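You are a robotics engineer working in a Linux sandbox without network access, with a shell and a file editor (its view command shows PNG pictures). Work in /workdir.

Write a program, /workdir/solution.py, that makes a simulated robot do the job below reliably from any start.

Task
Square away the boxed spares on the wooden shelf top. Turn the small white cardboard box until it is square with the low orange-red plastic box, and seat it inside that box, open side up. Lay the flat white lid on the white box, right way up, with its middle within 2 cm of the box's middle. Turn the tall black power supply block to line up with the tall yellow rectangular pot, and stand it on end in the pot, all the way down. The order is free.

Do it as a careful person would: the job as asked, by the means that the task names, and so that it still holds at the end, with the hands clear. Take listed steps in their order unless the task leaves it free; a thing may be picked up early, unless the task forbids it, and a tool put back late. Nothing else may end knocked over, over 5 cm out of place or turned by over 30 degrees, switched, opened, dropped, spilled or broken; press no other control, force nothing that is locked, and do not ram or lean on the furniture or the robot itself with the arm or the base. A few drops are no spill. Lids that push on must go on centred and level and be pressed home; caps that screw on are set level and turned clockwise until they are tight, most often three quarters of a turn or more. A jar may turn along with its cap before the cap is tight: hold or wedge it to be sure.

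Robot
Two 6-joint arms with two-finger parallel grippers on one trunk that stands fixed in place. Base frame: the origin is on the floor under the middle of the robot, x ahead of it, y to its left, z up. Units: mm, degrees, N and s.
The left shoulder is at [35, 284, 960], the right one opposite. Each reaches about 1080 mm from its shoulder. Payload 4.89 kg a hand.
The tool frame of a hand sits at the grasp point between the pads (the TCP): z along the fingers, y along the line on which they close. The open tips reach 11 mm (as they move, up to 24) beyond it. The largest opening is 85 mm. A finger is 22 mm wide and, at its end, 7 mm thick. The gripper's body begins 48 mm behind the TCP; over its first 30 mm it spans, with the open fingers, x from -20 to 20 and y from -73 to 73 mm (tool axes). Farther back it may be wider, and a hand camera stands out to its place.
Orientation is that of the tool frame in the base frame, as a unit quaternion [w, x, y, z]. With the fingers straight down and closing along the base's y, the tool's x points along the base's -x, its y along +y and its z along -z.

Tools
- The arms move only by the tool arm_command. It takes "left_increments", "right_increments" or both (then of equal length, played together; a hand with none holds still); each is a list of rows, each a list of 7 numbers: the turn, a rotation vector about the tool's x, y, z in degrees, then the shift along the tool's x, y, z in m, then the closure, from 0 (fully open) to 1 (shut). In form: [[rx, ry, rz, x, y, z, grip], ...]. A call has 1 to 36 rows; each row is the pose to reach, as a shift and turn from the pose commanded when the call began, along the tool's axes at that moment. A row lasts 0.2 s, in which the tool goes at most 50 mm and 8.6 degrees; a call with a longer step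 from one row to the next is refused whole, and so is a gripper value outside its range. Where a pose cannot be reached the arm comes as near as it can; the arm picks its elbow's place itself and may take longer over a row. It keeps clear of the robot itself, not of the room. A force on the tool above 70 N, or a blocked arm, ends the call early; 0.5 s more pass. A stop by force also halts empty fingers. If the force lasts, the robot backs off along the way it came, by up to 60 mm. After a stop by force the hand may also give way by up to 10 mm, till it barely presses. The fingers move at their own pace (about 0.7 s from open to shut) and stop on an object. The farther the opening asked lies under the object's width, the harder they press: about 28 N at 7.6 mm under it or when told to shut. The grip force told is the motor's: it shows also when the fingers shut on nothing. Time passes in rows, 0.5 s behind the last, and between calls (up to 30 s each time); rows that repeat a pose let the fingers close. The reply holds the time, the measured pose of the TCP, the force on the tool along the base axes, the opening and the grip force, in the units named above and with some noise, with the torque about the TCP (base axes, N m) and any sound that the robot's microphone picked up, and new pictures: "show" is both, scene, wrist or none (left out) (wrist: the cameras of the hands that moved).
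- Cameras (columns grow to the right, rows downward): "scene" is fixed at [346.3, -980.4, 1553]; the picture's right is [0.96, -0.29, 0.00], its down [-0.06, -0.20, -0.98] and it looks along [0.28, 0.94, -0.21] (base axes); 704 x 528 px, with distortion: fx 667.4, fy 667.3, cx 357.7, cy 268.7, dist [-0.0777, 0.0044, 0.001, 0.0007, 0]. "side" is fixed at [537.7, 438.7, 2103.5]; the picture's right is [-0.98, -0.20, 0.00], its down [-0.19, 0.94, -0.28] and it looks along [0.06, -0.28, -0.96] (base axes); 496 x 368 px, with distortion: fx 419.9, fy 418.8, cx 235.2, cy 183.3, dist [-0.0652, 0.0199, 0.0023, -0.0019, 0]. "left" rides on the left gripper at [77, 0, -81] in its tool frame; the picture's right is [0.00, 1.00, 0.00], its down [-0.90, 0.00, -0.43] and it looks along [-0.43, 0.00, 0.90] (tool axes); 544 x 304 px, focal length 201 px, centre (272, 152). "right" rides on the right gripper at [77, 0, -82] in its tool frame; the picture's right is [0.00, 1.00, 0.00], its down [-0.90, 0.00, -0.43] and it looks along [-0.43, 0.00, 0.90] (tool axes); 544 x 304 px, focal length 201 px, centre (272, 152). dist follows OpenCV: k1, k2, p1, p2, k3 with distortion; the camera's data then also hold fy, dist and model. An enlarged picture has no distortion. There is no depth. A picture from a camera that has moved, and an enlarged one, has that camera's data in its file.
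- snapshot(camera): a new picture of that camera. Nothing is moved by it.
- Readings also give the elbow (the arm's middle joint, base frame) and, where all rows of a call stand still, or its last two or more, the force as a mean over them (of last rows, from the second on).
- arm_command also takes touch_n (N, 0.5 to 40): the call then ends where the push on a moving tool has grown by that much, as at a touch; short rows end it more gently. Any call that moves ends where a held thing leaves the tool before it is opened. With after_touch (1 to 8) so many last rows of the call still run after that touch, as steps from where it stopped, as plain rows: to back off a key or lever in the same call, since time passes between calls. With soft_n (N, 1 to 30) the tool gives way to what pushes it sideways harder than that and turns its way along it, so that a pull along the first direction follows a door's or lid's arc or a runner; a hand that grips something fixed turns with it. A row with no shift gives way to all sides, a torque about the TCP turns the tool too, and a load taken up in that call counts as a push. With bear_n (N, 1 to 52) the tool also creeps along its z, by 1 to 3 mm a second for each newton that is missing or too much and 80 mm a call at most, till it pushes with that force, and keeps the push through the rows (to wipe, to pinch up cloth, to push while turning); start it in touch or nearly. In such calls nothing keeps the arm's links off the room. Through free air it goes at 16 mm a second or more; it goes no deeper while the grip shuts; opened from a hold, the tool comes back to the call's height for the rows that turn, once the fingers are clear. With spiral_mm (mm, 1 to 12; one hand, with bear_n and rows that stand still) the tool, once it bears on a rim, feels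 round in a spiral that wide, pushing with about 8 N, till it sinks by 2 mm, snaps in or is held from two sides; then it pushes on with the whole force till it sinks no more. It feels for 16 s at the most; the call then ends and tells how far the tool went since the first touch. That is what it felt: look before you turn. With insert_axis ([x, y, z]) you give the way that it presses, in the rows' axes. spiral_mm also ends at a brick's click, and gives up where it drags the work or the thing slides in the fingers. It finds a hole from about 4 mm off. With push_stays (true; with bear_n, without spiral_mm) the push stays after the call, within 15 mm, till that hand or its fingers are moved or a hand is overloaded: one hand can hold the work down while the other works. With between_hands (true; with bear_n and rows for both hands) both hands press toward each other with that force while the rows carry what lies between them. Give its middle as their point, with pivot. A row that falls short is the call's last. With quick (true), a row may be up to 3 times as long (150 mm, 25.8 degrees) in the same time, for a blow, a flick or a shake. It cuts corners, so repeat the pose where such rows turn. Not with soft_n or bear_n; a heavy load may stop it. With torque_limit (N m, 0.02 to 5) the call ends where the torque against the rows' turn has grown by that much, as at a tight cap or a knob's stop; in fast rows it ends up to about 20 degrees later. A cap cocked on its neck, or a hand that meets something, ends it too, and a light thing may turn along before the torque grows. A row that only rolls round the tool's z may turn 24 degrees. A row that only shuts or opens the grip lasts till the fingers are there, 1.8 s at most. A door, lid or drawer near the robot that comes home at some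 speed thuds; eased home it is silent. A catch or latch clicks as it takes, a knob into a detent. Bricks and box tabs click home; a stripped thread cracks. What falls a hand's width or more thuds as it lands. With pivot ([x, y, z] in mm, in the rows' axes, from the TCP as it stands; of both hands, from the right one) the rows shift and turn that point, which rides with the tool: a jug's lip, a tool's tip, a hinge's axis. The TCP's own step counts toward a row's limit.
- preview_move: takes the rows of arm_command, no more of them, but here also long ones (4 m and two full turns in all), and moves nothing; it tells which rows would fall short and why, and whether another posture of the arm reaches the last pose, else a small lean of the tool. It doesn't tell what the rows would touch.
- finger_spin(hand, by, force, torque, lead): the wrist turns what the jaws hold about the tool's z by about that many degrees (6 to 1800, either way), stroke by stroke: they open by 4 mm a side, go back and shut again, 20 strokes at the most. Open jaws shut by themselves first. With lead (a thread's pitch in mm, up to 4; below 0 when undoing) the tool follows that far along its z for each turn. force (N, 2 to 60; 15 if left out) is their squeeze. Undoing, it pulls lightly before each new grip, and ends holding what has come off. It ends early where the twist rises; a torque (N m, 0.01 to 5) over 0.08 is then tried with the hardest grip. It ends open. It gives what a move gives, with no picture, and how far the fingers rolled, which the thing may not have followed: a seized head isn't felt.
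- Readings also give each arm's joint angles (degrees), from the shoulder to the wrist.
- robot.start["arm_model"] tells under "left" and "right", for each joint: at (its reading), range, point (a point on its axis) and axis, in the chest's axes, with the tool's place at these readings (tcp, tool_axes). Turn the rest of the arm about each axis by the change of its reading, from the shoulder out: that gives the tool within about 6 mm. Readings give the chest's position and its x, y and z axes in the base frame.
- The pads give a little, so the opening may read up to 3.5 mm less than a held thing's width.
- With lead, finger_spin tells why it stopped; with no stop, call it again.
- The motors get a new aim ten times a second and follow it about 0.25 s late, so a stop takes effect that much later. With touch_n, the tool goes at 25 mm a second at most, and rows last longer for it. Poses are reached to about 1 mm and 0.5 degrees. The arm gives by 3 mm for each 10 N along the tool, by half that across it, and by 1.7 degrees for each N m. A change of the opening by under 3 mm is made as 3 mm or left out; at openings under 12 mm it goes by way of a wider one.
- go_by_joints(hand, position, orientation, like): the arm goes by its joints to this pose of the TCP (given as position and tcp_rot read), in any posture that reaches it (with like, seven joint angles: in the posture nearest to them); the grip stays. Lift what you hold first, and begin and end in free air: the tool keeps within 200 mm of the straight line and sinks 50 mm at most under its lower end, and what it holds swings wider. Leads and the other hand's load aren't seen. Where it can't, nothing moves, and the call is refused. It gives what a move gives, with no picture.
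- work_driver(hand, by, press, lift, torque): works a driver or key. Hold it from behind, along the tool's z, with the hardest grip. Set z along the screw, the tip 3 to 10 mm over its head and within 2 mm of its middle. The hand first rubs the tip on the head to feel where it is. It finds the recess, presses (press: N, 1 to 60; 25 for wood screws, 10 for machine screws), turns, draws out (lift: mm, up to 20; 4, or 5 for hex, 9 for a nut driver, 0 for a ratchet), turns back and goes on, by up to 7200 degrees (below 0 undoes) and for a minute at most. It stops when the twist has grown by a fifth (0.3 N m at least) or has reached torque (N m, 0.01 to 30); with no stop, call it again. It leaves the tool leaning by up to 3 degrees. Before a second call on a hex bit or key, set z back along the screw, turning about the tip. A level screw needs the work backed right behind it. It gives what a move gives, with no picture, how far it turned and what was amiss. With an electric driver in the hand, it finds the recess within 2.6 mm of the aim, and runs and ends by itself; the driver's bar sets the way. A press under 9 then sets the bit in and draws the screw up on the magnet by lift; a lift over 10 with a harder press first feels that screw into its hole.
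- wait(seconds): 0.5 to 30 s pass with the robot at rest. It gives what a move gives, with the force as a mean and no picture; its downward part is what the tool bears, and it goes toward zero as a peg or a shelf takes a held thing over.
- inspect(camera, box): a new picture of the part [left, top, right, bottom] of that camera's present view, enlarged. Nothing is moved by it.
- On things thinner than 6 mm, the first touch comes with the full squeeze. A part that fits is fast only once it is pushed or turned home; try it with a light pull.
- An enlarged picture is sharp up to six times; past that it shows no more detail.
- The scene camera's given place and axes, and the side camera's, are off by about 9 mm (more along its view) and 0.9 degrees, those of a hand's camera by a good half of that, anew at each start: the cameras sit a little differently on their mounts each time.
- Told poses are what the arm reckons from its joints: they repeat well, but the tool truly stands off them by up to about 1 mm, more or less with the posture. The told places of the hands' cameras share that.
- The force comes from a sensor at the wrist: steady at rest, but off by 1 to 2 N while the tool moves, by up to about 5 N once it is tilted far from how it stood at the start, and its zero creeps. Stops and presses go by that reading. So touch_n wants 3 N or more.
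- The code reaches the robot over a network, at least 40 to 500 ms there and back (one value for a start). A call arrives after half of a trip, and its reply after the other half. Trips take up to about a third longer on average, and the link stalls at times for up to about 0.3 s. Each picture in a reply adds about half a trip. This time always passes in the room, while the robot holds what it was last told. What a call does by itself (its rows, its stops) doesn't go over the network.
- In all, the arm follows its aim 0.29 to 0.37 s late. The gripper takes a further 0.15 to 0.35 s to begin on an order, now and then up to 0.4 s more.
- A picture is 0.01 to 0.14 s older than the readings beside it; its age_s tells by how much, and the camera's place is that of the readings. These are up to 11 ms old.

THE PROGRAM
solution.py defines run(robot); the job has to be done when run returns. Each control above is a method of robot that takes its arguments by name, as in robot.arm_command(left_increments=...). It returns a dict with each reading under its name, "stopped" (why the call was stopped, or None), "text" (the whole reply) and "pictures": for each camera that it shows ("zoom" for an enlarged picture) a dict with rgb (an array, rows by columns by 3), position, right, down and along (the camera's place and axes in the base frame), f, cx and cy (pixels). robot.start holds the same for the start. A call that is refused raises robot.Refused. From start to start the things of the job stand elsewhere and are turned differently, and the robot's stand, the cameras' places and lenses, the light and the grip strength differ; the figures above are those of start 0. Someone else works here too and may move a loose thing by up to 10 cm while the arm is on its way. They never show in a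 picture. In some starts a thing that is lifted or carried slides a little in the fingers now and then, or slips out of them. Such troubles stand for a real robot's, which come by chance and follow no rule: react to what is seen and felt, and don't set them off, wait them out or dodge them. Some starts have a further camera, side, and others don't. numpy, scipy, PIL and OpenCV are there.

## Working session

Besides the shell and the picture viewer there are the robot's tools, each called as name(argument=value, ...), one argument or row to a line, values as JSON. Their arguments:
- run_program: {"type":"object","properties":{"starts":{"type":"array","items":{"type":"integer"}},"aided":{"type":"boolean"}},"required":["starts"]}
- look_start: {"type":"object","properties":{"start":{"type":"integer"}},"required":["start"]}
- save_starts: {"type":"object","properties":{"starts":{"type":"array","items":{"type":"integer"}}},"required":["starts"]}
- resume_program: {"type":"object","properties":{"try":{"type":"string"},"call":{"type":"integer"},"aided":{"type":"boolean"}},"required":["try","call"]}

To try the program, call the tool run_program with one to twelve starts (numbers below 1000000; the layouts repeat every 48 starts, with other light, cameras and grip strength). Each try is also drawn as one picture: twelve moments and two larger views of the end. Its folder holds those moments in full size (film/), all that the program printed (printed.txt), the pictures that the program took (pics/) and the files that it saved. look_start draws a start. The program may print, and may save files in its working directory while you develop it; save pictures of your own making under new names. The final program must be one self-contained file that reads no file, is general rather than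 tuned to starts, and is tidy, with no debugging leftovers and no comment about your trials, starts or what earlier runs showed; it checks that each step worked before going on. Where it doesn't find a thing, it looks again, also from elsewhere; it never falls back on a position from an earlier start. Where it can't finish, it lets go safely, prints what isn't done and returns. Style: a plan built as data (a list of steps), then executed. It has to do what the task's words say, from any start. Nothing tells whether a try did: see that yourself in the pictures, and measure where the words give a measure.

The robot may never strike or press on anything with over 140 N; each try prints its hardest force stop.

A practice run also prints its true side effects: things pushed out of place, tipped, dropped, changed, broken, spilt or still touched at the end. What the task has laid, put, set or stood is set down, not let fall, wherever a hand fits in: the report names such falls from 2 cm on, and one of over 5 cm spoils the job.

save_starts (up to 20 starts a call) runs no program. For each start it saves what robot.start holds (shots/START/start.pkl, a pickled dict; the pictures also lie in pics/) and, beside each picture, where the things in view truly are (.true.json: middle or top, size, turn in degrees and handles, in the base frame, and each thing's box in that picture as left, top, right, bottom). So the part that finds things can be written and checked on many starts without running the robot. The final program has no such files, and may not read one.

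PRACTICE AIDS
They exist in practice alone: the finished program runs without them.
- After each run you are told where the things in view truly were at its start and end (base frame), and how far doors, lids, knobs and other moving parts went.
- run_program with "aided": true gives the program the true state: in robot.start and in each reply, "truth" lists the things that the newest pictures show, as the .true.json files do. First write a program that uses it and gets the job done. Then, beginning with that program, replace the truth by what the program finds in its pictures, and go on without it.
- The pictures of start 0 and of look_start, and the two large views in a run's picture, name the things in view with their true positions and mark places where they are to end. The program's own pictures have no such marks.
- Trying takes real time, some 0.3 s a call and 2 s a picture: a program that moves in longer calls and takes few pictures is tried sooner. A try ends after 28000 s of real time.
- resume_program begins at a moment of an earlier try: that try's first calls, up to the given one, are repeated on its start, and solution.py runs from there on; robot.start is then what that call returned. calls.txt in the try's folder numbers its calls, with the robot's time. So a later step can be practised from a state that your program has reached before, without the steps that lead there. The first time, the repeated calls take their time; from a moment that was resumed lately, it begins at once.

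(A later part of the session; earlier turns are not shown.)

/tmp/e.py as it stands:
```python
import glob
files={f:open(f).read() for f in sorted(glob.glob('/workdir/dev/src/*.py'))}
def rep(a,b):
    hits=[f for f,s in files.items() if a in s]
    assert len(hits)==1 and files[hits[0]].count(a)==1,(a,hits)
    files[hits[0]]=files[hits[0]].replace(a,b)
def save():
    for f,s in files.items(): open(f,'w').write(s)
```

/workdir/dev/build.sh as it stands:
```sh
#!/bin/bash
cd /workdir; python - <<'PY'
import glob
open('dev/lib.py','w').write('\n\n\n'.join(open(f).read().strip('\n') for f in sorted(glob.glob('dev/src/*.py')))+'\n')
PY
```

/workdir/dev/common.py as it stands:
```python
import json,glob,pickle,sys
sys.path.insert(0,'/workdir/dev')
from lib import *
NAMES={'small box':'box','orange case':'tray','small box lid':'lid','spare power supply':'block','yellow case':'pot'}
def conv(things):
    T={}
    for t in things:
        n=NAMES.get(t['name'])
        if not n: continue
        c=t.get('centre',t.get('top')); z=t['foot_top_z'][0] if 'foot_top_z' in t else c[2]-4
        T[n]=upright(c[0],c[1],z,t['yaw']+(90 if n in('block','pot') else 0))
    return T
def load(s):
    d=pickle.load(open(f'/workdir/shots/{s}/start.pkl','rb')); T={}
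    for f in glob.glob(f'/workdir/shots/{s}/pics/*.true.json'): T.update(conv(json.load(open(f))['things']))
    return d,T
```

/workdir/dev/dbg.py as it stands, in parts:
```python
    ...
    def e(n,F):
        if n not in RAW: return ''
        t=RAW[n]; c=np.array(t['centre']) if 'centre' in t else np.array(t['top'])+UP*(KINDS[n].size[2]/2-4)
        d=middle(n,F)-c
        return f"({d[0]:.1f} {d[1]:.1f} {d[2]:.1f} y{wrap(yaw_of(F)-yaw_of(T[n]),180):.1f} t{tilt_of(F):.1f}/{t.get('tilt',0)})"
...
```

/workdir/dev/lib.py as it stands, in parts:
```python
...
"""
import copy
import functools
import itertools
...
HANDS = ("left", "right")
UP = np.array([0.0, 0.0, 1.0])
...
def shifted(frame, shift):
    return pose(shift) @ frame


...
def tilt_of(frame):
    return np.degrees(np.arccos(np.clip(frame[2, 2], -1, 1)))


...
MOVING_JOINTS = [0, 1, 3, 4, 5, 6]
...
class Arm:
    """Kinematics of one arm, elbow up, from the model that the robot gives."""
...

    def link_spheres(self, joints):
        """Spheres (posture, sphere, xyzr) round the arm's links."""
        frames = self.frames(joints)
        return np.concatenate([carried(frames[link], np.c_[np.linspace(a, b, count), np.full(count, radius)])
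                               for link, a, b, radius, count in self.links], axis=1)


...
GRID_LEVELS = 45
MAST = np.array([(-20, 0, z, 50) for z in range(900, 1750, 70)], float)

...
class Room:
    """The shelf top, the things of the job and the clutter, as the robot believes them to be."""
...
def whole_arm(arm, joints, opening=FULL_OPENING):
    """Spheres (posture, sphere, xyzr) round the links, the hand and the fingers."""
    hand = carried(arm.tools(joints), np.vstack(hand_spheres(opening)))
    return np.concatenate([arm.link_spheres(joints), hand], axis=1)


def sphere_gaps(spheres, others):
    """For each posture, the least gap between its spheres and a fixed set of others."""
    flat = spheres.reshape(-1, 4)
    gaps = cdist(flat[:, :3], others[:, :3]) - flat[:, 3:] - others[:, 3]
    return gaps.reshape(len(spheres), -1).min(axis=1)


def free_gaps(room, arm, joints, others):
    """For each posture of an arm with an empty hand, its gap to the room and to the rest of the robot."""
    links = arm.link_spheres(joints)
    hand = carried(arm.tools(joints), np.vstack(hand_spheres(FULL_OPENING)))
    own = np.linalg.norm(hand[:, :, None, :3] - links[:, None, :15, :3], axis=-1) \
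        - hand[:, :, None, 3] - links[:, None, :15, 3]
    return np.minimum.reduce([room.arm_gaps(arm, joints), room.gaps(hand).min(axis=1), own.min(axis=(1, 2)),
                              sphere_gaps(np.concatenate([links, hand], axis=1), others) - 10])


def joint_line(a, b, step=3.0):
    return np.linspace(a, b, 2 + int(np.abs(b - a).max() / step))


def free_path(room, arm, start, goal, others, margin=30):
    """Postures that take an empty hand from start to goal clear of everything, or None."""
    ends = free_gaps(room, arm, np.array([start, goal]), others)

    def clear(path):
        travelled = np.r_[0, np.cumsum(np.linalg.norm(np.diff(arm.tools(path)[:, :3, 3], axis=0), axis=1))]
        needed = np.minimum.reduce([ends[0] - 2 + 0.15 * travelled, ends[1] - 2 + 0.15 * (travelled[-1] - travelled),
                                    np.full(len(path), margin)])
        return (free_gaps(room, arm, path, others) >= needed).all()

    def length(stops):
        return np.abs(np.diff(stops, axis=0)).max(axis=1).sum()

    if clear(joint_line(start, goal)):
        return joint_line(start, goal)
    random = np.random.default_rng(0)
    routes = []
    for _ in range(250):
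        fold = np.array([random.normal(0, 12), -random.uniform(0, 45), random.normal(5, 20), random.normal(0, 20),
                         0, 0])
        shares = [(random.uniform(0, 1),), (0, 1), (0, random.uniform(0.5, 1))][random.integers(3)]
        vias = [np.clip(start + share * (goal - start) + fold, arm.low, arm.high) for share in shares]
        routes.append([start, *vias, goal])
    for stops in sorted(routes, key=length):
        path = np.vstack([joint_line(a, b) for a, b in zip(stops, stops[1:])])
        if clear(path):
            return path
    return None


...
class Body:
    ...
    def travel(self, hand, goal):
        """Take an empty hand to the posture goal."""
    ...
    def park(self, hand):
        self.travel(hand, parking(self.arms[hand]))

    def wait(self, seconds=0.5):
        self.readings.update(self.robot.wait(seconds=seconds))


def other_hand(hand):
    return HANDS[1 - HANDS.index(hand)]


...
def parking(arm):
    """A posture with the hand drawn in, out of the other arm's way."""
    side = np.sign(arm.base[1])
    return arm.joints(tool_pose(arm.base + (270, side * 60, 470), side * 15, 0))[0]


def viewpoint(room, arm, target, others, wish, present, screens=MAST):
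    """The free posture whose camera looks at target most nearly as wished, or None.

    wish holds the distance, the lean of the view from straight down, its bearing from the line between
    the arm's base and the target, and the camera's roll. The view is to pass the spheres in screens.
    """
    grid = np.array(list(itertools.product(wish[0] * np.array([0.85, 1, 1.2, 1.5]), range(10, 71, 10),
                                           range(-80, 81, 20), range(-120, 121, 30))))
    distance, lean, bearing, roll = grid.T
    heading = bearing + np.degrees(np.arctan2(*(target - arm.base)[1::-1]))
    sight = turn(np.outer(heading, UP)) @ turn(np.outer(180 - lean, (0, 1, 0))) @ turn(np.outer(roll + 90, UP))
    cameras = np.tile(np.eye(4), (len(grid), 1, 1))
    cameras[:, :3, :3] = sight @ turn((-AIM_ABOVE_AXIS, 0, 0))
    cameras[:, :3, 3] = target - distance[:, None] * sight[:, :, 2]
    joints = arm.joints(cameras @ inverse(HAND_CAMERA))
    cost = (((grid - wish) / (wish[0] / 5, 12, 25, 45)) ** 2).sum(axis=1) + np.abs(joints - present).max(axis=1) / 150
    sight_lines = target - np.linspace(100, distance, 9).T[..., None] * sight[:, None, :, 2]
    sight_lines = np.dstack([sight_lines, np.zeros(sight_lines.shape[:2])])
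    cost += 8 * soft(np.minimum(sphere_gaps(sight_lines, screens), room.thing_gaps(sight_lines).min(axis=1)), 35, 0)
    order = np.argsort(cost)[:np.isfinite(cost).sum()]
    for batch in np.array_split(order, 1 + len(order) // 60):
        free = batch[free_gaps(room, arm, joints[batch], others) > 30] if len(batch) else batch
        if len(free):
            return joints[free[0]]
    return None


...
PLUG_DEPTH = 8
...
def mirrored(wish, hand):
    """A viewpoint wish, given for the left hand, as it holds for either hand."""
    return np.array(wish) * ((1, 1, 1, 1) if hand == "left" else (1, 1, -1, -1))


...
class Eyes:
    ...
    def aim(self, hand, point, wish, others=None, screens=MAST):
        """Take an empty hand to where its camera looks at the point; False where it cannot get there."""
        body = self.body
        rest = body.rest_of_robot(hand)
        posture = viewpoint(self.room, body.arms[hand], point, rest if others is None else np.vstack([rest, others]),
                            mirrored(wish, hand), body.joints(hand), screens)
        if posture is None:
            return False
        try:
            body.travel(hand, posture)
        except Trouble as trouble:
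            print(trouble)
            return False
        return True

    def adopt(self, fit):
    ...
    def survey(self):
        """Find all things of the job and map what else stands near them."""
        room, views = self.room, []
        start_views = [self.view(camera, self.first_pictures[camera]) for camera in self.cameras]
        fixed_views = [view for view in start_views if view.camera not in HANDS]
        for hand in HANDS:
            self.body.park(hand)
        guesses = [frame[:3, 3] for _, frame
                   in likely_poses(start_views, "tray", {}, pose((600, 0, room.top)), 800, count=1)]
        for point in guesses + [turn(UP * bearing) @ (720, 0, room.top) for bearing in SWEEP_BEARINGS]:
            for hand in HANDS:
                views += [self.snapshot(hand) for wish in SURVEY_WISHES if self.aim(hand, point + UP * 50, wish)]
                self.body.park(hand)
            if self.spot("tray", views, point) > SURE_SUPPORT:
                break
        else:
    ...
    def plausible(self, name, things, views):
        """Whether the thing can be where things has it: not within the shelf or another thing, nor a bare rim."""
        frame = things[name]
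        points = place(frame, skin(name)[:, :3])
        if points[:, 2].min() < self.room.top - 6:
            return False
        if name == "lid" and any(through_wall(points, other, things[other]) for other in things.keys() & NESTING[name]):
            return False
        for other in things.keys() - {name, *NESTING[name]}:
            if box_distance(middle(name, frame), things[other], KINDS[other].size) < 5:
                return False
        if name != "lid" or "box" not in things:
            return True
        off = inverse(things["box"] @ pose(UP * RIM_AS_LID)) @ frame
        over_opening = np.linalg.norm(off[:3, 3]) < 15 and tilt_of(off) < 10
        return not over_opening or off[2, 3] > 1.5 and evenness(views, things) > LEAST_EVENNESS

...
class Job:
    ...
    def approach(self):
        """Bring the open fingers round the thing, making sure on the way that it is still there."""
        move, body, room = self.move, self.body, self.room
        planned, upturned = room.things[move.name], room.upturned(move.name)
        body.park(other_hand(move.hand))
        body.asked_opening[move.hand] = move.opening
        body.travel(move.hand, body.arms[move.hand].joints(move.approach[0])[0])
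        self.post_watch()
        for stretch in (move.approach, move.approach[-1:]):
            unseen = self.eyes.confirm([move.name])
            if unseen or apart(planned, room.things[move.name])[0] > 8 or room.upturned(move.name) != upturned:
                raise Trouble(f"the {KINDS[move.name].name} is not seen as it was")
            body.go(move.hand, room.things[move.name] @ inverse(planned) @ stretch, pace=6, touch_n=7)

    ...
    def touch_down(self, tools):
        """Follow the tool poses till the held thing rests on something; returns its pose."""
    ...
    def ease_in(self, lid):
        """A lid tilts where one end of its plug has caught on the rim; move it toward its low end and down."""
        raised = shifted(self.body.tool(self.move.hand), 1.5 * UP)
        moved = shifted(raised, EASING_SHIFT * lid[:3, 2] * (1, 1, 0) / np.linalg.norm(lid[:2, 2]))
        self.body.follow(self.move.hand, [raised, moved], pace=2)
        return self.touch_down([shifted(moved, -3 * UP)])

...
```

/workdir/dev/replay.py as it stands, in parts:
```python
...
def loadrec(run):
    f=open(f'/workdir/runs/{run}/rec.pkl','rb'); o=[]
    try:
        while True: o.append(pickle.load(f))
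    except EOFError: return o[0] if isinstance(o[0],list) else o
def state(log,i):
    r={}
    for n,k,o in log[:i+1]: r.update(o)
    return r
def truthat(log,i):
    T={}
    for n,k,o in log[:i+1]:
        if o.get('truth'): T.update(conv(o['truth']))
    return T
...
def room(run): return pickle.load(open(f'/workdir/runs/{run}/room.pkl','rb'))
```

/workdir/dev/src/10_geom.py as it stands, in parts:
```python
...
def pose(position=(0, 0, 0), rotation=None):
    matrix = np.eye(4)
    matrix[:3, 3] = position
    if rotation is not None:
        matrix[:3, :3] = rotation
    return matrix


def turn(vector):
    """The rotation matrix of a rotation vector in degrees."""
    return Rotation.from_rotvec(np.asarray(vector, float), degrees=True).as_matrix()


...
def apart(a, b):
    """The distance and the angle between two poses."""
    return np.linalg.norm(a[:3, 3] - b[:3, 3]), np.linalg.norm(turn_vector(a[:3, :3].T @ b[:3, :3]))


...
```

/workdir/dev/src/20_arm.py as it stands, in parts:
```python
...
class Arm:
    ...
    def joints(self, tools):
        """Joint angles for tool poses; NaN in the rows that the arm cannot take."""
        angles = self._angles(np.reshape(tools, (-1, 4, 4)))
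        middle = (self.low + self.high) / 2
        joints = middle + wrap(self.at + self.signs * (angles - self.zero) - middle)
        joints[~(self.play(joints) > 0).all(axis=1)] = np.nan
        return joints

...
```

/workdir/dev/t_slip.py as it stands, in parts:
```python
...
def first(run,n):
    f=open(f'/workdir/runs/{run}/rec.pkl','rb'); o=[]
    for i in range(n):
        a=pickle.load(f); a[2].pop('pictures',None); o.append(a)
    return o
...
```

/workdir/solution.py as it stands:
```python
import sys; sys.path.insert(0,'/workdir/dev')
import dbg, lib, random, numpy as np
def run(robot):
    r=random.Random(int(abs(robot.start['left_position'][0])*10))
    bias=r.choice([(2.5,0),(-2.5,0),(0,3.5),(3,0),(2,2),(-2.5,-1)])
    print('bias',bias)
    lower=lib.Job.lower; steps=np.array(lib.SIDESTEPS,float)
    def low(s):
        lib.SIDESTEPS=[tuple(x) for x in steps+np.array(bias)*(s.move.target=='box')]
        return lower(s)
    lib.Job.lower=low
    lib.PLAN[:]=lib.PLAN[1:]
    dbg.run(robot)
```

```bash
cd /workdir; cat > /tmp/l3.py <<'E'
import sys; sys.path.insert(0,'/workdir/dev')
from replay import *
log=loadrec('041_start105')
arms={h:Arm(log[0][2],h) for h in HANDS}
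def tool(r,h): return pose(r[f'{h}_position'],Rotation.from_quat(r[f'{h}_tcp_rot'],scalar_first=True).as_matrix())
for i in (416,419,426,1463,1466):
    n,k,o=log[i]; h='left' if 'left_increments' in k else 'right'
    print(i,[l[:400] for l in o['text'].split('\n') if not l.startswith(('left_','right_','chest','time'))])
    r=state(log,i-1); T=tool(r,h); rows=np.array(k[h+'_increments'])
    P=np.array([T@pose(x[3:6]*1000,turn(x[:3])) for x in rows])
    print(' from',r[h+'_joint angles']); J=arms[h].joints(P)
    print(np.c_[J,P[:,:3,3]].round()[::2]); print(' end',o[h+'_joint angles'],o[h+'_position'],P[-1,:3,3].round(),apart(tool(o,h),P[-1]))
i=max(j for j in range(1463) if 'left_increments' in log[j][1]); n,k,o=log[i]
r=state(log,i-1); T=tool(r,'left'); rows=np.array(k['left_increments']); P=np.array([T@pose(x[3:6]*1000,turn(x[:3])) for x in rows])
print(i,r['left_joint angles'],o['left_joint angles']); print(arms['left'].joints(P).round()[::2])
print(log[0][2]['arm_model']['left']['range'])
E
python /tmp/l3.py
```

```text
416 ["left hand out of reach, approached as far as the arm can: row 18 (row 18: the arm would meet the robot's body; short by 13.0 mm and 0.0 degrees)", "left joints allow a turn about the tool's z of: [250.0, -90.0]"]
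 from [52.8, 3.2, 0.0, 82.2, 121.4, 132.6, 43.0]
[[  52.    2.   82.  121.  132.   42.  450.  -30. 1338.]
 [  47.   -2.   80.  116.  130.   39.  460.   22. 1376.]
 [  41.   -7.   78.  110.  128.   35.  461.   87. 1419.]
 [  35.  -12.   76.  104.  125.   31.  447.  153. 1459.]
 [  29.  -17.   74.   98.  122.   26.  419.  216. 1494.]
 [  22.  -23.   72.   92.  120.   22.  376.  274. 1524.]
 [  16.  -28.   69.   85.  117.   17.  319.  321. 1547.]
 [   9.  -34.   67.   78.  114.   12.  249.  354. 1561.]
 [  45.  -30.   56.   48.  137.   50.  173.  368. 1564.]
 [  74.  -16.   36.    5.  138.   96.  123.  364. 1554.]
 [   7.  -33.   59.   55.  115.   14.  188.  372. 1527.]
 [ -24.  -30.   58.   52.   99.  -13.  247.  395. 1496.]
 [ -33.  -22.   56.   46.   94.  -19.  295.  433. 1463.]
 [ -40.  -16.   55.   41.   91.  -25.  325.  472. 1436.]]
 end [-1.9, -42.8, 0.0, 63.2, 68.8, 108.8, 4.6] [146.8, 367.0, 1561.8] [ 330.  480. 1430.] (np.float64(252.39354106238673), np.float64(51.07898210735625))
419 ["right joints allow a turn about the tool's z of: [140.0, -200.0]"]
 from [26.0, 30.1, 0.0, 36.0, 74.7, 95.6, 33.1]
[[  26.   30.   36.   74.   96.   33.  646.  -11. 1265.]
 [  26.   31.   33.   72.   96.   33.  644.  -11. 1274.]
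 [  26.   32.   30.   70.   96.   33.  642.  -10. 1285.]
 [  26.   33.   26.   67.   96.   33.  640.  -10. 1296.]
 [  26.   35.   21.   64.   96.   33.  638.  -10. 1307.]
 [  26.   36.   18.   63.   96.   34.  637.  -10. 1312.]]
 end [26.5, 35.7, 0.0, 18.3, 62.5, 95.7, 33.5] [637.6, -9.8, 1312.2] [ 637.  -10. 1312.] (np.float64(0.1507513374384573), np.float64(0.11411428559947091))
426 ['left hand out of reach, approached as far as the arm can: row 9 (row 9: joint 3 at its end (1 is at the shoulder); short by 38.0 mm and 2.0 degrees)', "left joints allow a turn about the tool's z of: [70.0, -270.0]"]
 from [-1.9, -42.8, 0.0, 63.1, 68.7, 108.8, 4.7]
[[  nan   nan   nan   nan   nan   nan  160.  365. 1563.]
 [   4.  -35.   63.   72.  110.    8.  224.  354. 1564.]
 [   5.  -28.   62.   76.  107.    8.  299.  333. 1556.]
 [   9.  -22.   62.   80.  106.   10.  369.  302. 1539.]
 [  12.  -15.   61.   84.  105.   12.  433.  264. 1513.]
 [  16.   -8.   61.   87.  104.   13.  488.  220. 1480.]
 [  19.   -2.   61.   90.  103.   15.  536.  172. 1440.]
 [  22.    4.   60.   94.  102.   16.  574.  121. 1394.]
 [  25.   10.   60.   97.  101.   18.  603.   69. 1344.]
 [  28.   16.   59.  100.  100.   19.  624.   16. 1289.]
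 [  30.   19.   59.  102.  100.   20.  631.  -10. 1261.]]
 end [10.9, -18.0, 0.0, 61.8, 82.1, 105.7, 10.9] [403.0, 284.2, 1526.5] [ 631.  -10. 1261.] (np.float64(457.25256100258906), np.float64(21.58952512364187))
1463 ["left hand out of reach, approached as far as the arm can: row 3 (row 3: the arm would meet the robot's body; short by 6.0 mm and 1.0 degrees)", "left joints allow a turn about the tool's z of: [100.0, -240.0]"]
 from [-96.5, -68.4, 0.0, 48.2, -36.0, 35.8, -75.0]
[[  49.   -5.   94.  134.  124.   64.  431.   -9. 1326.]
 [  49.  -13.   93.  123.  116.   67.  378.   16. 1353.]
 [  45.  -22.   91.  110.  105.   68.  321.   59. 1379.]
 [  34.  -30.   88.   95.   90.   62.  273.  115. 1397.]
 [   9.  -37.   82.   70.   72.   40.  238.  182. 1408.]
 [ -44.  -37.   65.   21.   67.  -19.  218.  256. 1411.]
 [ -61.  -32.   60.   14.   79.  -37.  219.  331. 1411.]
 [ -53.  -25.   58.   25.   83.  -33.  249.  400. 1422.]
 [ -45.  -18.   56.   35.   88.  -28.  299.  457. 1428.]
 [ -42.  -15.   55.   40.   90.  -27.  330.  480. 1430.]]
 end [-91.4, -63.1, 0.0, 50.0, -28.8, 42.2, -69.3] [383.2, 12.5, 1350.5] [ 330.  480. 1430.] (np.float64(477.2002243135229), np.float64(51.50113487829472))
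1466 ['right hand out of reach, approached as far as the arm can: row 10 (row 10: joint 3 at its end (1 is at the shoulder); short by 4.0 mm and 0.0 degrees)', "right joints allow a turn about the tool's z of: [140.0, -200.0]"]
 from [25.3, 33.1, 0.0, 29.3, 66.0, 92.1, 32.7]
[[  25.   33.   29.   66.   92.   33.  634.   -9. 1264.]
 [  25.   34.   25.   63.   92.   33.  633.   -9. 1273.]
 [  25.   36.   20.   60.   92.   33.  633.   -9. 1284.]
 [  nan   nan   nan   nan   nan   nan  632.   -9. 1296.]
 [  nan   nan   nan   nan   nan   nan  631.   -9. 1307.]
 [  nan   nan   nan   nan   nan   nan  631.   -9. 1312.]]
 end [25.5, 43.7, 0.0, 2.2, 49.8, 92.1, 32.8] [629.9, -9.5, 1306.1] [ 631.   -9. 1312.] (np.float64(6.103668454984179), np.float64(0.2807421353102029))
1303 [-41.5, -14.6, 0.0, 54.5, 39.7, 89.8, -26.7] [-96.5, -68.5, 0.0, 48.3, -36.0, 35.8, -75.0]
[[-41. -16.  55.  41.  90. -26.]
 [-35. -23.  59.  48.  93. -19.]
 [-28. -31.  63.  56.  95. -12.]
 [ nan  nan  nan  nan  nan  nan]
 [ nan  nan  nan  nan  nan  nan]
 [ 39. -36.  69.  64. 136.  49.]
 [  2. -39.  77.  89. 108.  18.]
 [ 10. -33.  80.  97. 111.  26.]
 [ 18. -27.  83. 105. 114.  33.]
 [ 25. -21.  85. 113. 116.  40.]
 [ 33. -16.  88. 120. 119.  47.]
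 [ 39. -11.  90. 127. 122.  54.]
 [ 46.  -6.  92. 133. 124.  60.]
 [ 49.  -4.  93. 136. 125.  63.]]
[[-170.0, 170.0], [-95.0, 112.0], [0.0, 0.0], [2.0, 164.0], [-66.0, 273.0], [-170.0, 170.0], [-175.0, 175.0]]
```

```bash
cd /workdir; cat > /tmp/l4.py <<'E'
import sys,glob; sys.path.insert(0,'/workdir/dev')
from replay import *
from multiprocessing import Pool
def tool(r,h): return pose(r[f'{h}_position'],Rotation.from_quat(r[f'{h}_tcp_rot'],scalar_first=True).as_matrix())
def f(p):
    run=p.split('/')[-2]; log=loadrec(run); arms={h:Arm(log[0][2],h) for h in HANDS}; r={}; out=[]; mins=[]
    for i,(n,k,o) in enumerate(log):
        if n=='arm_command':
            h='left' if 'left_increments' in k else 'right'; a=arms[h]
            T=tool(r,h); P=np.array([T@pose(np.array(x[3:6])*1000,turn(x[:3])) for x in k[h+'_increments']])
            c=P[:,:3,3]-a.hand_length*P[:,:3,2]-a.base; reach=np.sqrt(np.maximum(0,c[:,0]**2+c[:,1]**2-a.offset**2))
            mins.append((reach.min(),reach[-1]))
            t=[l for l in o['text'].split('\n') if 'out of reach' in l or 'blocked' in l]
            J=np.array(o[h+'_joint angles'])[MOVING_JOINTS]; d=np.abs(a.joints(tool(o,h))[0]-J).max()
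            if t or d>8: out.append(f"#{i} {h} reach {reach.min():.0f} d {d:.0f} "+(t[0].split('(')[1][:70] if t else ''))
        r.update(o)
    m=np.array(mins); return run,m.min(axis=0).round(),(m[:,0]<150).sum(),out[:5]
with Pool(2) as p:
    for o in p.imap(f,sorted(glob.glob('/workdir/runs/0[2-4]*/rec.pkl'))): print(*o)
E
time python /tmp/l4.py
```

```text
020_start2 [190. 242.] 0 []
020_start50 [156. 242.] 0 []
020_start53 [242. 242.] 0 []
020_start59 [ 56. 101.] 4 []
020_start61 [ 90. 225.] 1 []
020_start66 [242. 242.] 0 []
020_start68 [158. 242.] 0 []
021_start0 [242. 242.] 0 []
021_start12 [ 0. 57.] 70 ['#232 right reach 0 d 102 left hand): the arm was blocked ', '#245 right reach 32 d 32 row 4: joint 3 at its end ', '#610 right reach 24 d 17 right hand): the arm was blocked ', '#1158 right reach 4 d 0 row 19: joint 3 at its end ']
021_start14 [242. 242.] 0 []
021_start3 [162. 242.] 0 []
021_start30 [  6. 242.] 4 ['#57 right reach 7 d 219 ', '#78 right reach 6 d 124 ']
021_start32 [ 0. 76.] 53 ["#159 right reach 12 d nan row 8: the arm can't take that pose from this posture; short by 10.0 m", '#434 right reach 5 d 104 left hand): the arm was blocked ', '#839 right reach 0 d 106 left hand): the arm was blocked ', '#849 right reach 6 d 114 ']
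021_start7 [240. 242.] 0 []
023_start0 [242. 242.] 0 []
024_start1 [191. 191.] 0 []
024_start12 [ 85. 207.] 1 []
024_start14 [242. 242.] 0 []
024_start20 [242. 242.] 0 []
024_start3 [204. 242.] 0 []
024_start32 [ 85. 133.] 3 []
024_start7 [129. 242.] 1 []
025_start12 [108. 207.] 2 []
026_start12 [138. 242.] 1 []
027_start48 [ 97. 220.] 1 []
027_start49 [180. 242.] 0 []
027_start51 [ 93. 226.] 1 []
027_start52 [242. 242.] 0 []
027_start54 [ 94. 226.] 1 []
027_start55 [ 89. 231.] 1 []
027_start56 [ 44. 210.] 1 []
028_start57 [187. 187.] 0 []
028_start58 [176. 242.] 0 []
028_start60 [ 78. 207.] 2 []
028_start62 [242. 242.] 0 []
028_start63 [240. 242.] 0 []
028_start64 [242. 242.] 0 []
028_start65 [233. 242.] 0 []
028_start67 [ 93. 231.] 1 []
029_start69 [242. 242.] 0 []
029_start70 [ 33. 241.] 1 []
029_start71 [241. 242.] 0 []
029_start72 [ 97. 227.] 1 []
029_start73 [242. 242.] 0 []
029_start74 [224. 242.] 0 []
029_start75 [242. 242.] 0 []
029_start76 [238. 242.] 0 []
033_start0 [ 28. 242.] 3 []
033_start1 [216. 242.] 0 []
033_start12 [206. 207.] 0 []
033_start9 [ 13. 242.] 1 []
034_start77 [ 41. 237.] 1 []
035_start78 [242. 242.] 0 []
035_start79 [  2. 165.] 8 []
035_start80 [ 19. 145.] 3 []
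035_start81 [242. 242.] 0 []
035_start82 [240. 242.] 0 []
035_start83 [ 79. 239.] 1 []
035_start96 [242. 242.] 0 []
035_start97 [179. 242.] 0 []
036_start96 [242. 242.] 0 []
037_start100 [242. 242.] 0 []
037_start101 [242. 242.] 0 []
037_start72 [242. 242.] 0 []
037_start78 [242. 242.] 0 []
037_start79 [  8. 181.] 3 []
037_start98 [242. 242.] 0 []
037_start99 [ 92. 226.] 1 []
038_start102 [  3. 108.] 7 ['#352 left reach 8 d 109 left hand): the arm was blocked ']
038_start103 [242. 242.] 0 []
038_start104 [ 45. 210.] 1 []
038_start105 [242. 242.] 0 []
038_start106 [  0. 103.] 8 []
038_start107 [14. 14.] 3 []
040_start102 [217. 242.] 0 []
040_start103 [242. 242.] 0 []
040_start105 [230. 242.] 0 []
040_start106 [213. 242.] 0 []
041_start102 [242. 242.] 0 []
041_start104 [ 44. 211.] 1 []
041_start105 [  0. 198.] 11 ["#416 left reach 13 d nan row 18: the arm would meet the robot's body; short by 13.0 mm and 0.0 ", '#426 left reach 8 d 0 row 9: joint 3 at its end ', '#1303 left reach 0 d 172 ', "#1463 left reach 20 d 153 row 3: the arm would meet the robot's body; short by 6.0 mm and 1.0 de", '#1466 right reach 676 d nan row 10: joint 3 at its end ']
041_start106 [214. 242.] 0 []
041_start107 [ 7. 14.] 5 []
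041_start108 [173. 208.] 0 []
real	0m24.633s
user	0m4.691s
sys	0m3.352s
```

```bash
cd /workdir; python - <<'E'
exec(open('/tmp/e.py').read())
rep('''    def link_spheres(self, joints):''','''    def outreach(self, joints):
        """How far the wrist lies out from the upright axis; close to it, the arm may swing into another posture."""
        tools = self.tools(joints)
        swing = np.radians(self.zero[0] + self.signs[0] * (joints[:, 0] - self.at[0]))
        centre = tools[:, :3, 3] - self.hand_length * tools[:, :3, 2] - self.base
        return centre[:, 0] * np.cos(swing) + centre[:, 1] * np.sin(swing)

    def link_spheres(self, joints):''')
rep('''                              sphere_gaps(np.concatenate([links, hand], axis=1), others) - 10])''',
'''                              sphere_gaps(np.concatenate([links, hand], axis=1), others) - 10,
                              arm.outreach(joints) - LEAST_OUTREACH])''')
rep('''MAST = np.array''','''LEAST_OUTREACH = 70
MAST = np.array''')
rep('''        over_opening = np.linalg.norm(off[:3, 3]) < 15 and tilt_of(off) < 10
''','''        over_opening = np.linalg.norm(off[:3, 3]) < 15 and off[2, 3] < 8 and tilt_of(off) < 10
''')
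rep('''        raised = shifted(self.body.tool(self.move.hand), 1.5 * UP)
''','''        raised = shifted(self.body.tool(self.move.hand), UP * max(1, PLUG_DEPTH - (lid - self.move.goal)[2, 3]))
''')
rep("return self.touch_down([shifted(moved, -3 * UP)])","return self.touch_down([shifted(moved, -4 * UP)])")
save()
E
dev/build.sh; python dev/lint.py dev/lib.py
cat > /tmp/l5.py <<'E'
import sys,glob,time; sys.path.insert(0,'/workdir/dev')
from replay import *
from multiprocessing import Pool
def tool(r,h): return pose(r[f'{h}_position'],Rotation.from_quat(r[f'{h}_tcp_rot'],scalar_first=True).as_matrix())
def f(p):
    run=p.split('/')[-2]; log=loadrec(run); arms={h:Arm(log[0][2],h) for h in HANDS}; r={}; out=[]
    try: R=Room(); R.things,R.clutter,R.top,_=room(run)
    except Exception: return run,'noroom'
    if R.clutter.ndim!=3: R.clutter=None
    T={}
    for i,(n,k,o) in enumerate(log):
        if o.get('truth'): T.update(conv(o['truth']))
        if n=='arm_command':
            h='left' if 'left_increments' in k else 'right'; a=arms[h]
            P=np.array([tool(r,h)@pose(np.array(x[3:6])*1000,turn(x[:3])) for x in k[h+'_increments']])
            c=P[:,:3,3]-a.hand_length*P[:,:3,2]-a.base; reach=np.sqrt(np.maximum(0,c[:,0]**2+c[:,1]**2-a.offset**2))
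            J=lambda d,x:np.array(d[x+'_joint angles'])[MOVING_JOINTS]
            s,g=J(r,h),J(o,h)
            if reach.min()<100 and a.outreach(np.array([s,g])).min()>100:
                R.things={**R.things,**T}; x=other_hand(h)
                t=time.time(); path=free_path(R,a,s,g,np.vstack([whole_arm(arms[x],J(r,x))[0],MAST]))
                out.append(f'#{i} '+('NONE' if path is None else f'{len(path)}/{len(joint_line(s,g))}')+f' {time.time()-t:.1f}s')
        r.update(o)
    return run,out
with Pool(2) as p:
    for o in p.imap(f,sorted(glob.glob('/workdir/runs/0[2-4]*/rec.pkl'))):
        if o[1]: print(*o)
E
time python /tmp/l5.py
```

```text
unused top run
undefined set()
long []
020_start59 ['#90 66/66 0.0s']
020_start61 ['#124 45/44 0.0s']
021_start12 ['#39 38/36 0.0s', '#140 44/43 0.0s', '#169 31/29 0.0s', '#223 37/31 0.1s', '#301 37/30 0.1s', '#310 42/25 0.5s', '#377 36/30 0.1s', '#386 42/25 0.4s', '#455 37/31 0.1s', '#464 42/25 0.4s', '#535 37/32 0.1s', '#687 36/31 0.1s', '#762 36/31 0.1s', '#838 36/31 0.1s', '#915 37/30 0.1s', '#924 46/29 0.5s', '#995 37/31 0.1s', '#1004 NONE 1.1s', '#1072 37/31 0.1s', '#1149 37/30 0.1s', '#1158 41/24 0.4s', '#1225 37/30 0.1s', '#1234 43/25 0.5s', '#1303 36/31 0.1s', '#1380 36/31 0.1s', '#1389 42/25 0.4s']
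021_start30 ['#219 40/39 0.0s']
021_start32 ['#38 43/42 0.0s', '#287 26/22 0.0s', '#482 41/39 0.2s', '#575 41/39 0.2s', '#663 39/39 0.0s', '#920 41/39 0.2s', '#975 27/26 0.0s', '#1008 41/39 0.2s', '#1184 41/39 0.2s', '#1272 41/39 0.2s', '#1411 27/26 0.0s']
024_start12 ['#133 31/29 0.0s']
024_start32 ['#179 18/17 0.0s']
027_start48 ['#146 42/41 0.0s']
027_start51 ['#125 45/43 0.0s']
027_start54 ['#99 44/43 0.0s']
027_start55 ['#139 48/46 0.0s']
027_start56 ['#160 37/34 0.1s']
028_start60 ['#46 34/32 0.0s']
028_start67 ['#127 47/45 0.0s']
029_start70 ['#662 38/37 0.0s']
029_start72 ['#125 44/43 0.0s']
033_start0 ['#158 23/22 0.0s', '#246 23/22 0.0s', '#334 23/21 0.0s']
033_start9 ['#55 40/38 0.0s']
034_start77 ['#265 55/54 0.0s']
035_start79 ['#45 23/23 0.0s', '#107 76/76 0.0s', '#186 65/63 0.1s', '#255 34/32 0.0s', '#399 21/20 0.0s']
035_start80 ['#223 37/37 0.0s']
035_start83 ['#156 38/37 0.0s']
037_start79 ['#168 39/37 0.0s']
037_start99 ['#144 45/43 0.0s']
038_start102 ['#325 NONE 1.1s', '#333 NONE 0.9s']
038_start104 ['#57 37/33 0.1s']
038_start106 ['#273 33/30 0.0s', '#287 24/18 0.0s', '#301 29/21 0.1s']
041_start104 ['#57 37/34 0.0s']
041_start105 ['#57 40/38 0.0s', '#639 36/34 0.0s', '#1049 36/34 0.0s']
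041_start107 ['#116 NONE 1.0s']
real	0m11.820s
user	0m15.580s
sys	0m5.443s
```

```bash
cd /workdir; cat > /tmp/l6.py <<'E'
import sys,glob,time; sys.path.insert(0,'/workdir/dev')
from replay import *
for run,idx in (('041_start107',[116]),('038_start102',[325,333]),('021_start12',[1004])):
    log=loadrec(run); arms={h:Arm(log[0][2],h) for h in HANDS}
    R=Room(); R.things,R.clutter,R.top,_=room(run)
    if R.clutter.ndim!=3: R.clutter=None
    for i in idx:
        n,k,o=log[i]; r=state(log,i-1); R.things.update(truthat(log,i))
        h='left' if 'left_increments' in k else 'right'; a=arms[h]; x=other_hand(h)
        J=lambda d,x:np.array(d[x+'_joint angles'])[MOVING_JOINTS]
        s,g=J(r,h),J(o,h); oth=np.vstack([whole_arm(arms[x],J(r,x))[0],MAST])
        L=joint_line(s,g,12)
        print(run,i,h,len(k[h+'_increments']),s,g,a.outreach(L).round(),free_gaps(R,a,L,oth).round(),free_path(R,a,s,g,oth) is not None)
E
python /tmp/l6.py; sed -n '/#10[0-9] /,/#125/p' runs/041_start107/log.txt | cut -c1-100
```

```text
041_start107 116 right 18 [-41.4 -15.1  55.1  40.1  89.9 -26.1] [ -7.4 -50.5 118.2 112.4  78.   24.8] [241. 225. 207. 189. 169. 148. 127. 106.] [ 36.   6.  -2.   6.  -3. -13.   4.  36.] False
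038_start102 325 left 17 [ 87.2 -26.1  56.1  40.8 104.  108. ] [  2.4 -37.5  83.6  71.  101.4  68. ] [107. 109. 110. 112. 113. 114. 114. 114. 114.] [ 37.  39.  33.   1. -13.  11. -19.  -3.  39.] False
038_start102 333 left 23 [  2.3 -37.5  83.6  71.  101.3  68. ] [ 5.2 16.6 28.3 63.5 61.2 61.8] [114. 182. 256. 335. 415. 493.] [ 40. -21. -12. -35.  -6.  49.] False
021_start12 1004 right 18 [  4.9 -45.8 106.6  99.3 112.4  25.8] [  3.2   3.6  35.9  53.3 100.6  92.3] [116. 153. 194. 238. 283. 328. 373.] [ 46.  12.   2. -31.  24.  49.  85.] False
#100 follow_held True lrs box s0.89/212.0 d0.9(1.3 -1.7 -0.9 y0.1 t0.4/0) tray s0.92/160.0 d0.9(1.2 
     #101 stop stopped in row 24 (right hand): the force on the tool changed by as much as
#101 lower [ 0.3 -0.5  0.1]
#107 check ok lrs box s0.93/145.0 d0.7(1.7 -1.2 0.0 y0.3 t0.1/0) tray s0.89/173.0 d0.7(1.4 -0.9 -0.4
#107 is_done True box true [-0.5 -0.8  0. ] y-1 t0 seen [-0.4 -1.2  0. ] t0.0
#113 check ok llrssd lid s0.94/144.0 d0.9(2.9 -2.0 -0.4 y-0.2 t0.0/0) box s0.93/145.0 d0.7(1.7 -0.9 
#113 is_done False lid true [-341.  -207.9  -81. ] y-62 t0 seen [-342.4 -204.6  -81. ] t0.0
MOVE lift lid  tilt 0 None l t15 b4 z24 l0 h22 e33 c0.9 allow 0
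#120 check ok lrsd lid s0.94/226.0 d0.7(2.5 -1.1 0.3 y-0.1 t0.0/0) ev0.92 plugFalse
#125 check ok lrsd lid s0.92/197.0 d0.7(2.4 -1.0 0.3 y-0.1 t0.0/0) ev0.82 plugFalse
```

```bash
cd /workdir; python - <<'E'
exec(open('/tmp/e.py').read())
rep('''def viewpoint(room, arm, target, others, wish, present, screens=MAST):
    """The free posture whose camera looks at target most nearly as wished, or None.
''','''def viewpoints(room, arm, target, others, wish, present, screens=MAST):
    """The free postures whose camera looks at target, those that do so most nearly as wished first.
''')
rep('''        free = batch[free_gaps(room, arm, joints[batch], others) > 30] if len(batch) else batch
        if len(free):
            return joints[free[0]]
    return None
''','''        if len(batch):
            yield from joints[batch[free_gaps(room, arm, joints[batch], others) > 30]]
''')
rep('''        posture = viewpoint(self.room, body.arms[hand], point, rest if others is None else np.vstack([rest, others]),
                            mirrored(wish, hand), body.joints(hand), screens)
        if posture is None:
            return False
        try:
            body.travel(hand, posture)
        except Trouble as trouble:
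            print(trouble)
            return False
        return True
''','''        postures = viewpoints(self.room, body.arms[hand], point, rest if others is None else np.vstack([rest, others]),
                              mirrored(wish, hand), body.joints(hand), screens)
        for posture in itertools.islice(postures, 4):
            with contextlib.suppress(Trouble):
                body.travel(hand, posture)
                return True
        return False
''')
rep("import copy\n","import contextlib\nimport copy\n")
rep('''    def wait(self, seconds=0.5):''','''    def make_way(self, hand):
        """Park a hand while both are empty; where the other is in its way, that one goes first."""
        try:
            self.park(hand)
        except Trouble:
            self.park(other_hand(hand))
            self.park(hand)

    def wait(self, seconds=0.5):''')
rep('''        body.park(other_hand(move.hand))
        body.asked_opening''','''        body.make_way(other_hand(move.hand))
        body.asked_opening''')
rep('''                self.body.park(hand)
            except Trouble as trouble:''','''                self.body.make_way(hand)
            except Trouble as trouble:''')
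rep('''    routes = []
    for _ in range(250):
        fold = np.array([random.normal(0, 12), -random.uniform(0, 45), random.normal(5, 20), random.normal(0, 20),
                         0, 0])
''','''    routes = [[start, parking(arm), goal]]
    for _ in range(400):
        fold = random.normal((0, -18, 0, 0, 0, 0), (12, 16, 24, 24, 0, 0))
''')
save()
E
dev/build.sh; python dev/lint.py dev/lib.py; grep -n "viewpoint(" dev/*.py | grep -v "^dev/fallback\|^dev/t_" ; python /tmp/l5.py | grep -c NONE;  python /tmp/l6.py | awk '{print $1,$2,$NF}'; printf "import sys; sys.path.insert(0,'/workdir/dev')\nimport dbg\nfrom dbg import run\n" > solution.py; rm -rf runs/04*/pics runs/041_start105/rec.pkl runs/021*/rec.pkl
```

```text
unused top run
undefined set()
long []
2
041_start107 116 False
038_start102 325 False
038_start102 333 True
021_start12 1004 True
```

run_program(
  starts=[107],
  aided=true,
)

```text
start 107: the program ran to its end; ended at 351 s after 231 calls; force stops 0; side effects: none; picture: runs/042_start107/film.png
truly, at the start (base frame, mm): small box middle [448.0, -399.0, 1142.0], turned 111.0 degrees; orange case top [426.0, -567.0, 1104.0], turned 33.0 degrees; small box lid middle [605.0, -211.0, 1105.0], turned -30.0 degrees; spare power supply middle [465.0, -692.0, 1197.0], turned 90.0 degrees; yellow case top [591.0, -695.0, 1104.0], turned -90.0 degrees; plastic box middle [426.0, -567.0, 1127.0], turned 33.0 degrees
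truly, at the end (base frame, mm): small box middle [426.0, -567.0, 1146.0], turned 32.0 degrees; orange case top [426.0, -567.0, 1104.0], turned 33.0 degrees; small box lid middle [427.0, -566.0, 1186.0], turned -148.0 degrees; spare power supply middle [592.0, -695.0, 1201.0], turned 90.0 degrees; yellow case top [591.0, -695.0, 1104.0], turned -90.0 degrees; plastic box middle [426.0, -567.0, 1127.0], turned 33.0 degrees; storage pot middle [591.0, -695.0, 1165.0], turned -90.0 degrees
```

run_program(
  starts=[109,110,111,112,113,114,115,116],
  aided=true,
)

```text
start 109: the program ran to its end; ended at 335 s after 299 calls; force stops 0; side effects: none; picture: runs/043_start109/film.png
truly, at the start (base frame, mm): small box middle [553.0, 232.0, 1142.0], turned -176.0 degrees; orange case top [716.0, 133.0, 1104.0], turned -36.0 degrees; small box lid middle [637.0, 462.0, 1105.0], turned 15.0 degrees; spare power supply middle [774.0, -98.0, 1197.0], turned -45.0 degrees; yellow case top [874.0, 32.0, 1104.0], turned -45.0 degrees; empty spool middle [799.0, 445.0, 1199.0], turned -149.0 degrees; plastic box middle [716.0, 133.0, 1127.0], turned -36.0 degrees
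truly, at the end (base frame, mm): small box middle [717.0, 133.0, 1146.0], turned 144.0 degrees; orange case top [716.0, 133.0, 1104.0], turned -36.0 degrees; small box lid middle [717.0, 133.0, 1186.0], turned -36.0 degrees; spare power supply middle [875.0, 32.0, 1201.0], turned -44.0 degrees; yellow case top [874.0, 32.0, 1104.0], turned -45.0 degrees

start 110: the program ran to its end; ended at 350 s after 279 calls; force stops 0; side effects: none; picture: runs/043_start110/film.png
truly, at the start (base frame, mm): small box middle [645.0, 187.0, 1142.0], turned 30.0 degrees; orange case top [774.0, 133.0, 1104.0], turned 129.0 degrees; small box lid middle [637.0, 448.0, 1105.0], turned 15.0 degrees; spare power supply middle [734.0, -7.0, 1197.0], turned -160.0 degrees; yellow case top [929.0, -2.0, 1104.0], turned 42.0 degrees
truly, at the end (base frame, mm): small box middle [774.0, 133.0, 1146.0], turned 130.0 degrees; orange case top [773.0, 133.0, 1104.0], turned 129.0 degrees; small box lid middle [774.0, 134.0, 1186.0], turned -51.0 degrees; spare power supply middle [929.0, -3.0, 1201.0], turned -138.0 degrees; yellow case top [929.0, -2.0, 1104.0], turned 42.0 degrees

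start 111: the program ran to its end; ended at 395 s after 306 calls; force stops 0; side effects: none; picture: runs/043_start111/film.png
truly, at the start (base frame, mm): small box middle [646.0, 213.0, 1142.0], turned -106.0 degrees; orange case top [667.0, 5.0, 1104.0], turned -99.0 degrees; small box lid middle [616.0, 420.0, 1105.0], turned 15.0 degrees; spare power supply middle [789.0, -189.0, 1197.0], turned 100.0 degrees; yellow case top [872.0, 4.0, 1104.0], turned 42.0 degrees; plastic box middle [667.0, 5.0, 1127.0], turned -99.0 degrees
truly, at the end (base frame, mm): small box middle [666.0, 5.0, 1146.0], turned -98.0 degrees; orange case top [667.0, 5.0, 1104.0], turned -99.0 degrees; small box lid middle [667.0, 5.0, 1186.0], turned 82.0 degrees; spare power supply middle [869.0, 6.0, 1201.0], turned 42.0 degrees; yellow case top [872.0, 4.0, 1104.0], turned 42.0 degrees

start 112: the program ran to its end; ended at 319 s after 279 calls; force stops 0; side effects: none; picture: runs/043_start112/film.png
truly, at the start (base frame, mm): small box middle [702.0, 197.0, 1142.0], turned 148.0 degrees; orange case top [691.0, -30.0, 1104.0], turned -158.0 degrees; small box lid middle [596.0, 346.0, 1105.0], turned 15.0 degrees; spare power supply middle [841.0, -120.0, 1197.0], turned -110.0 degrees; yellow case top [910.0, -3.0, 1104.0], turned -45.0 degrees; plastic box middle [691.0, -30.0, 1127.0], turned -158.0 degrees
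truly, at the end (base frame, mm): small box middle [690.0, -31.0, 1146.0], turned -158.0 degrees; orange case top [691.0, -30.0, 1104.0], turned -158.0 degrees; small box lid middle [690.0, -31.0, 1186.0], turned 23.0 degrees; spare power supply middle [909.0, -4.0, 1201.0], turned -45.0 degrees; yellow case top [910.0, -3.0, 1104.0], turned -45.0 degrees

start 113: the program ran to its end; ended at 353 s after 260 calls; force stops 0; side effects: none; picture: runs/043_start113/film.png
truly, at the start (base frame, mm): small box middle [598.0, 130.0, 1142.0], turned 41.0 degrees; orange case top [730.0, 50.0, 1104.0], turned 14.0 degrees; small box lid middle [585.0, 277.0, 1105.0], turned 15.0 degrees; spare power supply middle [787.0, -68.0, 1197.0], turned 151.0 degrees; yellow case top [910.0, -3.0, 1104.0], turned -45.0 degrees; plastic box middle [730.0, 50.0, 1127.0], turned 14.0 degrees
truly, at the end (base frame, mm): small box middle [729.0, 51.0, 1146.0], turned 14.0 degrees; orange case top [730.0, 51.0, 1104.0], turned 14.0 degrees; small box lid middle [730.0, 51.0, 1186.0], turned 14.0 degrees; spare power supply middle [910.0, -2.0, 1201.0], turned 135.0 degrees; yellow case top [909.0, -3.0, 1104.0], turned -45.0 degrees
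seat the white box in the orange-red box: the white box is not seen as it was

start 114: the program ran to its end; ended at 378 s after 289 calls; force stops 0; side effects: none; picture: runs/043_start114/film.png
truly, at the start (base frame, mm): small box middle [566.0, 222.0, 1142.0], turned 158.0 degrees; orange case top [726.0, 191.0, 1104.0], turned 45.0 degrees; small box lid middle [620.0, 366.0, 1105.0], turned 15.0 degrees; spare power supply middle [882.0, -57.0, 1197.0], turned 59.0 degrees; yellow case top [785.0, 54.0, 1104.0], turned -58.0 degrees; plastic box middle [726.0, 191.0, 1127.0], turned 45.0 degrees; storage pot middle [785.0, 54.0, 1165.0], turned -58.0 degrees
truly, at the end (base frame, mm): small box middle [726.0, 190.0, 1146.0], turned -135.0 degrees; orange case top [726.0, 191.0, 1104.0], turned 45.0 degrees; small box lid middle [726.0, 190.0, 1186.0], turned 45.0 degrees; spare power supply middle [784.0, 55.0, 1201.0], turned 122.0 degrees; yellow case top [785.0, 54.0, 1104.0], turned -58.0 degrees

start 115: the program ran to its end; ended at 351 s after 311 calls; force stops 0; side effects: none; picture: runs/043_start115/film.png
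truly, at the start (base frame, mm): small box middle [558.0, 168.0, 1142.0], turned 124.0 degrees; orange case top [673.0, 74.0, 1104.0], turned -45.0 degrees; small box lid middle [546.0, 356.0, 1105.0], turned 15.0 degrees; spare power supply middle [706.0, -78.0, 1197.0], turned -87.0 degrees; yellow case top [834.0, 7.0, 1104.0], turned -32.0 degrees; plastic box middle [673.0, 74.0, 1127.0], turned -45.0 degrees; storage pot middle [834.0, 7.0, 1165.0], turned -32.0 degrees; insulating tape middle [754.0, -89.0, 909.0], turned -45.0 degrees
truly, at the end (base frame, mm): small box middle [673.0, 72.0, 1146.0], turned 135.0 degrees; orange case top [673.0, 74.0, 1104.0], turned -45.0 degrees; small box lid middle [673.0, 72.0, 1186.0], turned -45.0 degrees; spare power supply middle [834.0, 9.0, 1201.0], turned -31.0 degrees; yellow case top [834.0, 7.0, 1104.0], turned -31.0 degrees
seat the white box in the orange-red box: the white box is not seen as it was

start 116: the program ran to its end; ended at 315 s after 255 calls; force stops 0; side effects: none; picture: runs/043_start116/film.png
truly, at the start (base frame, mm): small box middle [578.0, 212.0, 1142.0], turned 76.0 degrees; orange case top [721.0, 79.0, 1104.0], turned 180.0 degrees; small box lid middle [598.0, 477.0, 1105.0], turned 15.0 degrees; spare power supply middle [822.0, -109.0, 1197.0], turned -102.0 degrees; yellow case top [910.0, 68.0, 1104.0], turned -45.0 degrees; plastic box middle [721.0, 79.0, 1127.0], turned 180.0 degrees
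truly, at the end (base frame, mm): small box middle [721.0, 79.0, 1146.0], turned -1.0 degrees; orange case top [721.0, 79.0, 1104.0], turned 180.0 degrees; small box lid middle [721.0, 79.0, 1186.0], turned -1.0 degrees; spare power supply middle [910.0, 67.0, 1201.0], turned -45.0 degrees; yellow case top [909.0, 68.0, 1104.0], turned -45.0 degrees
```

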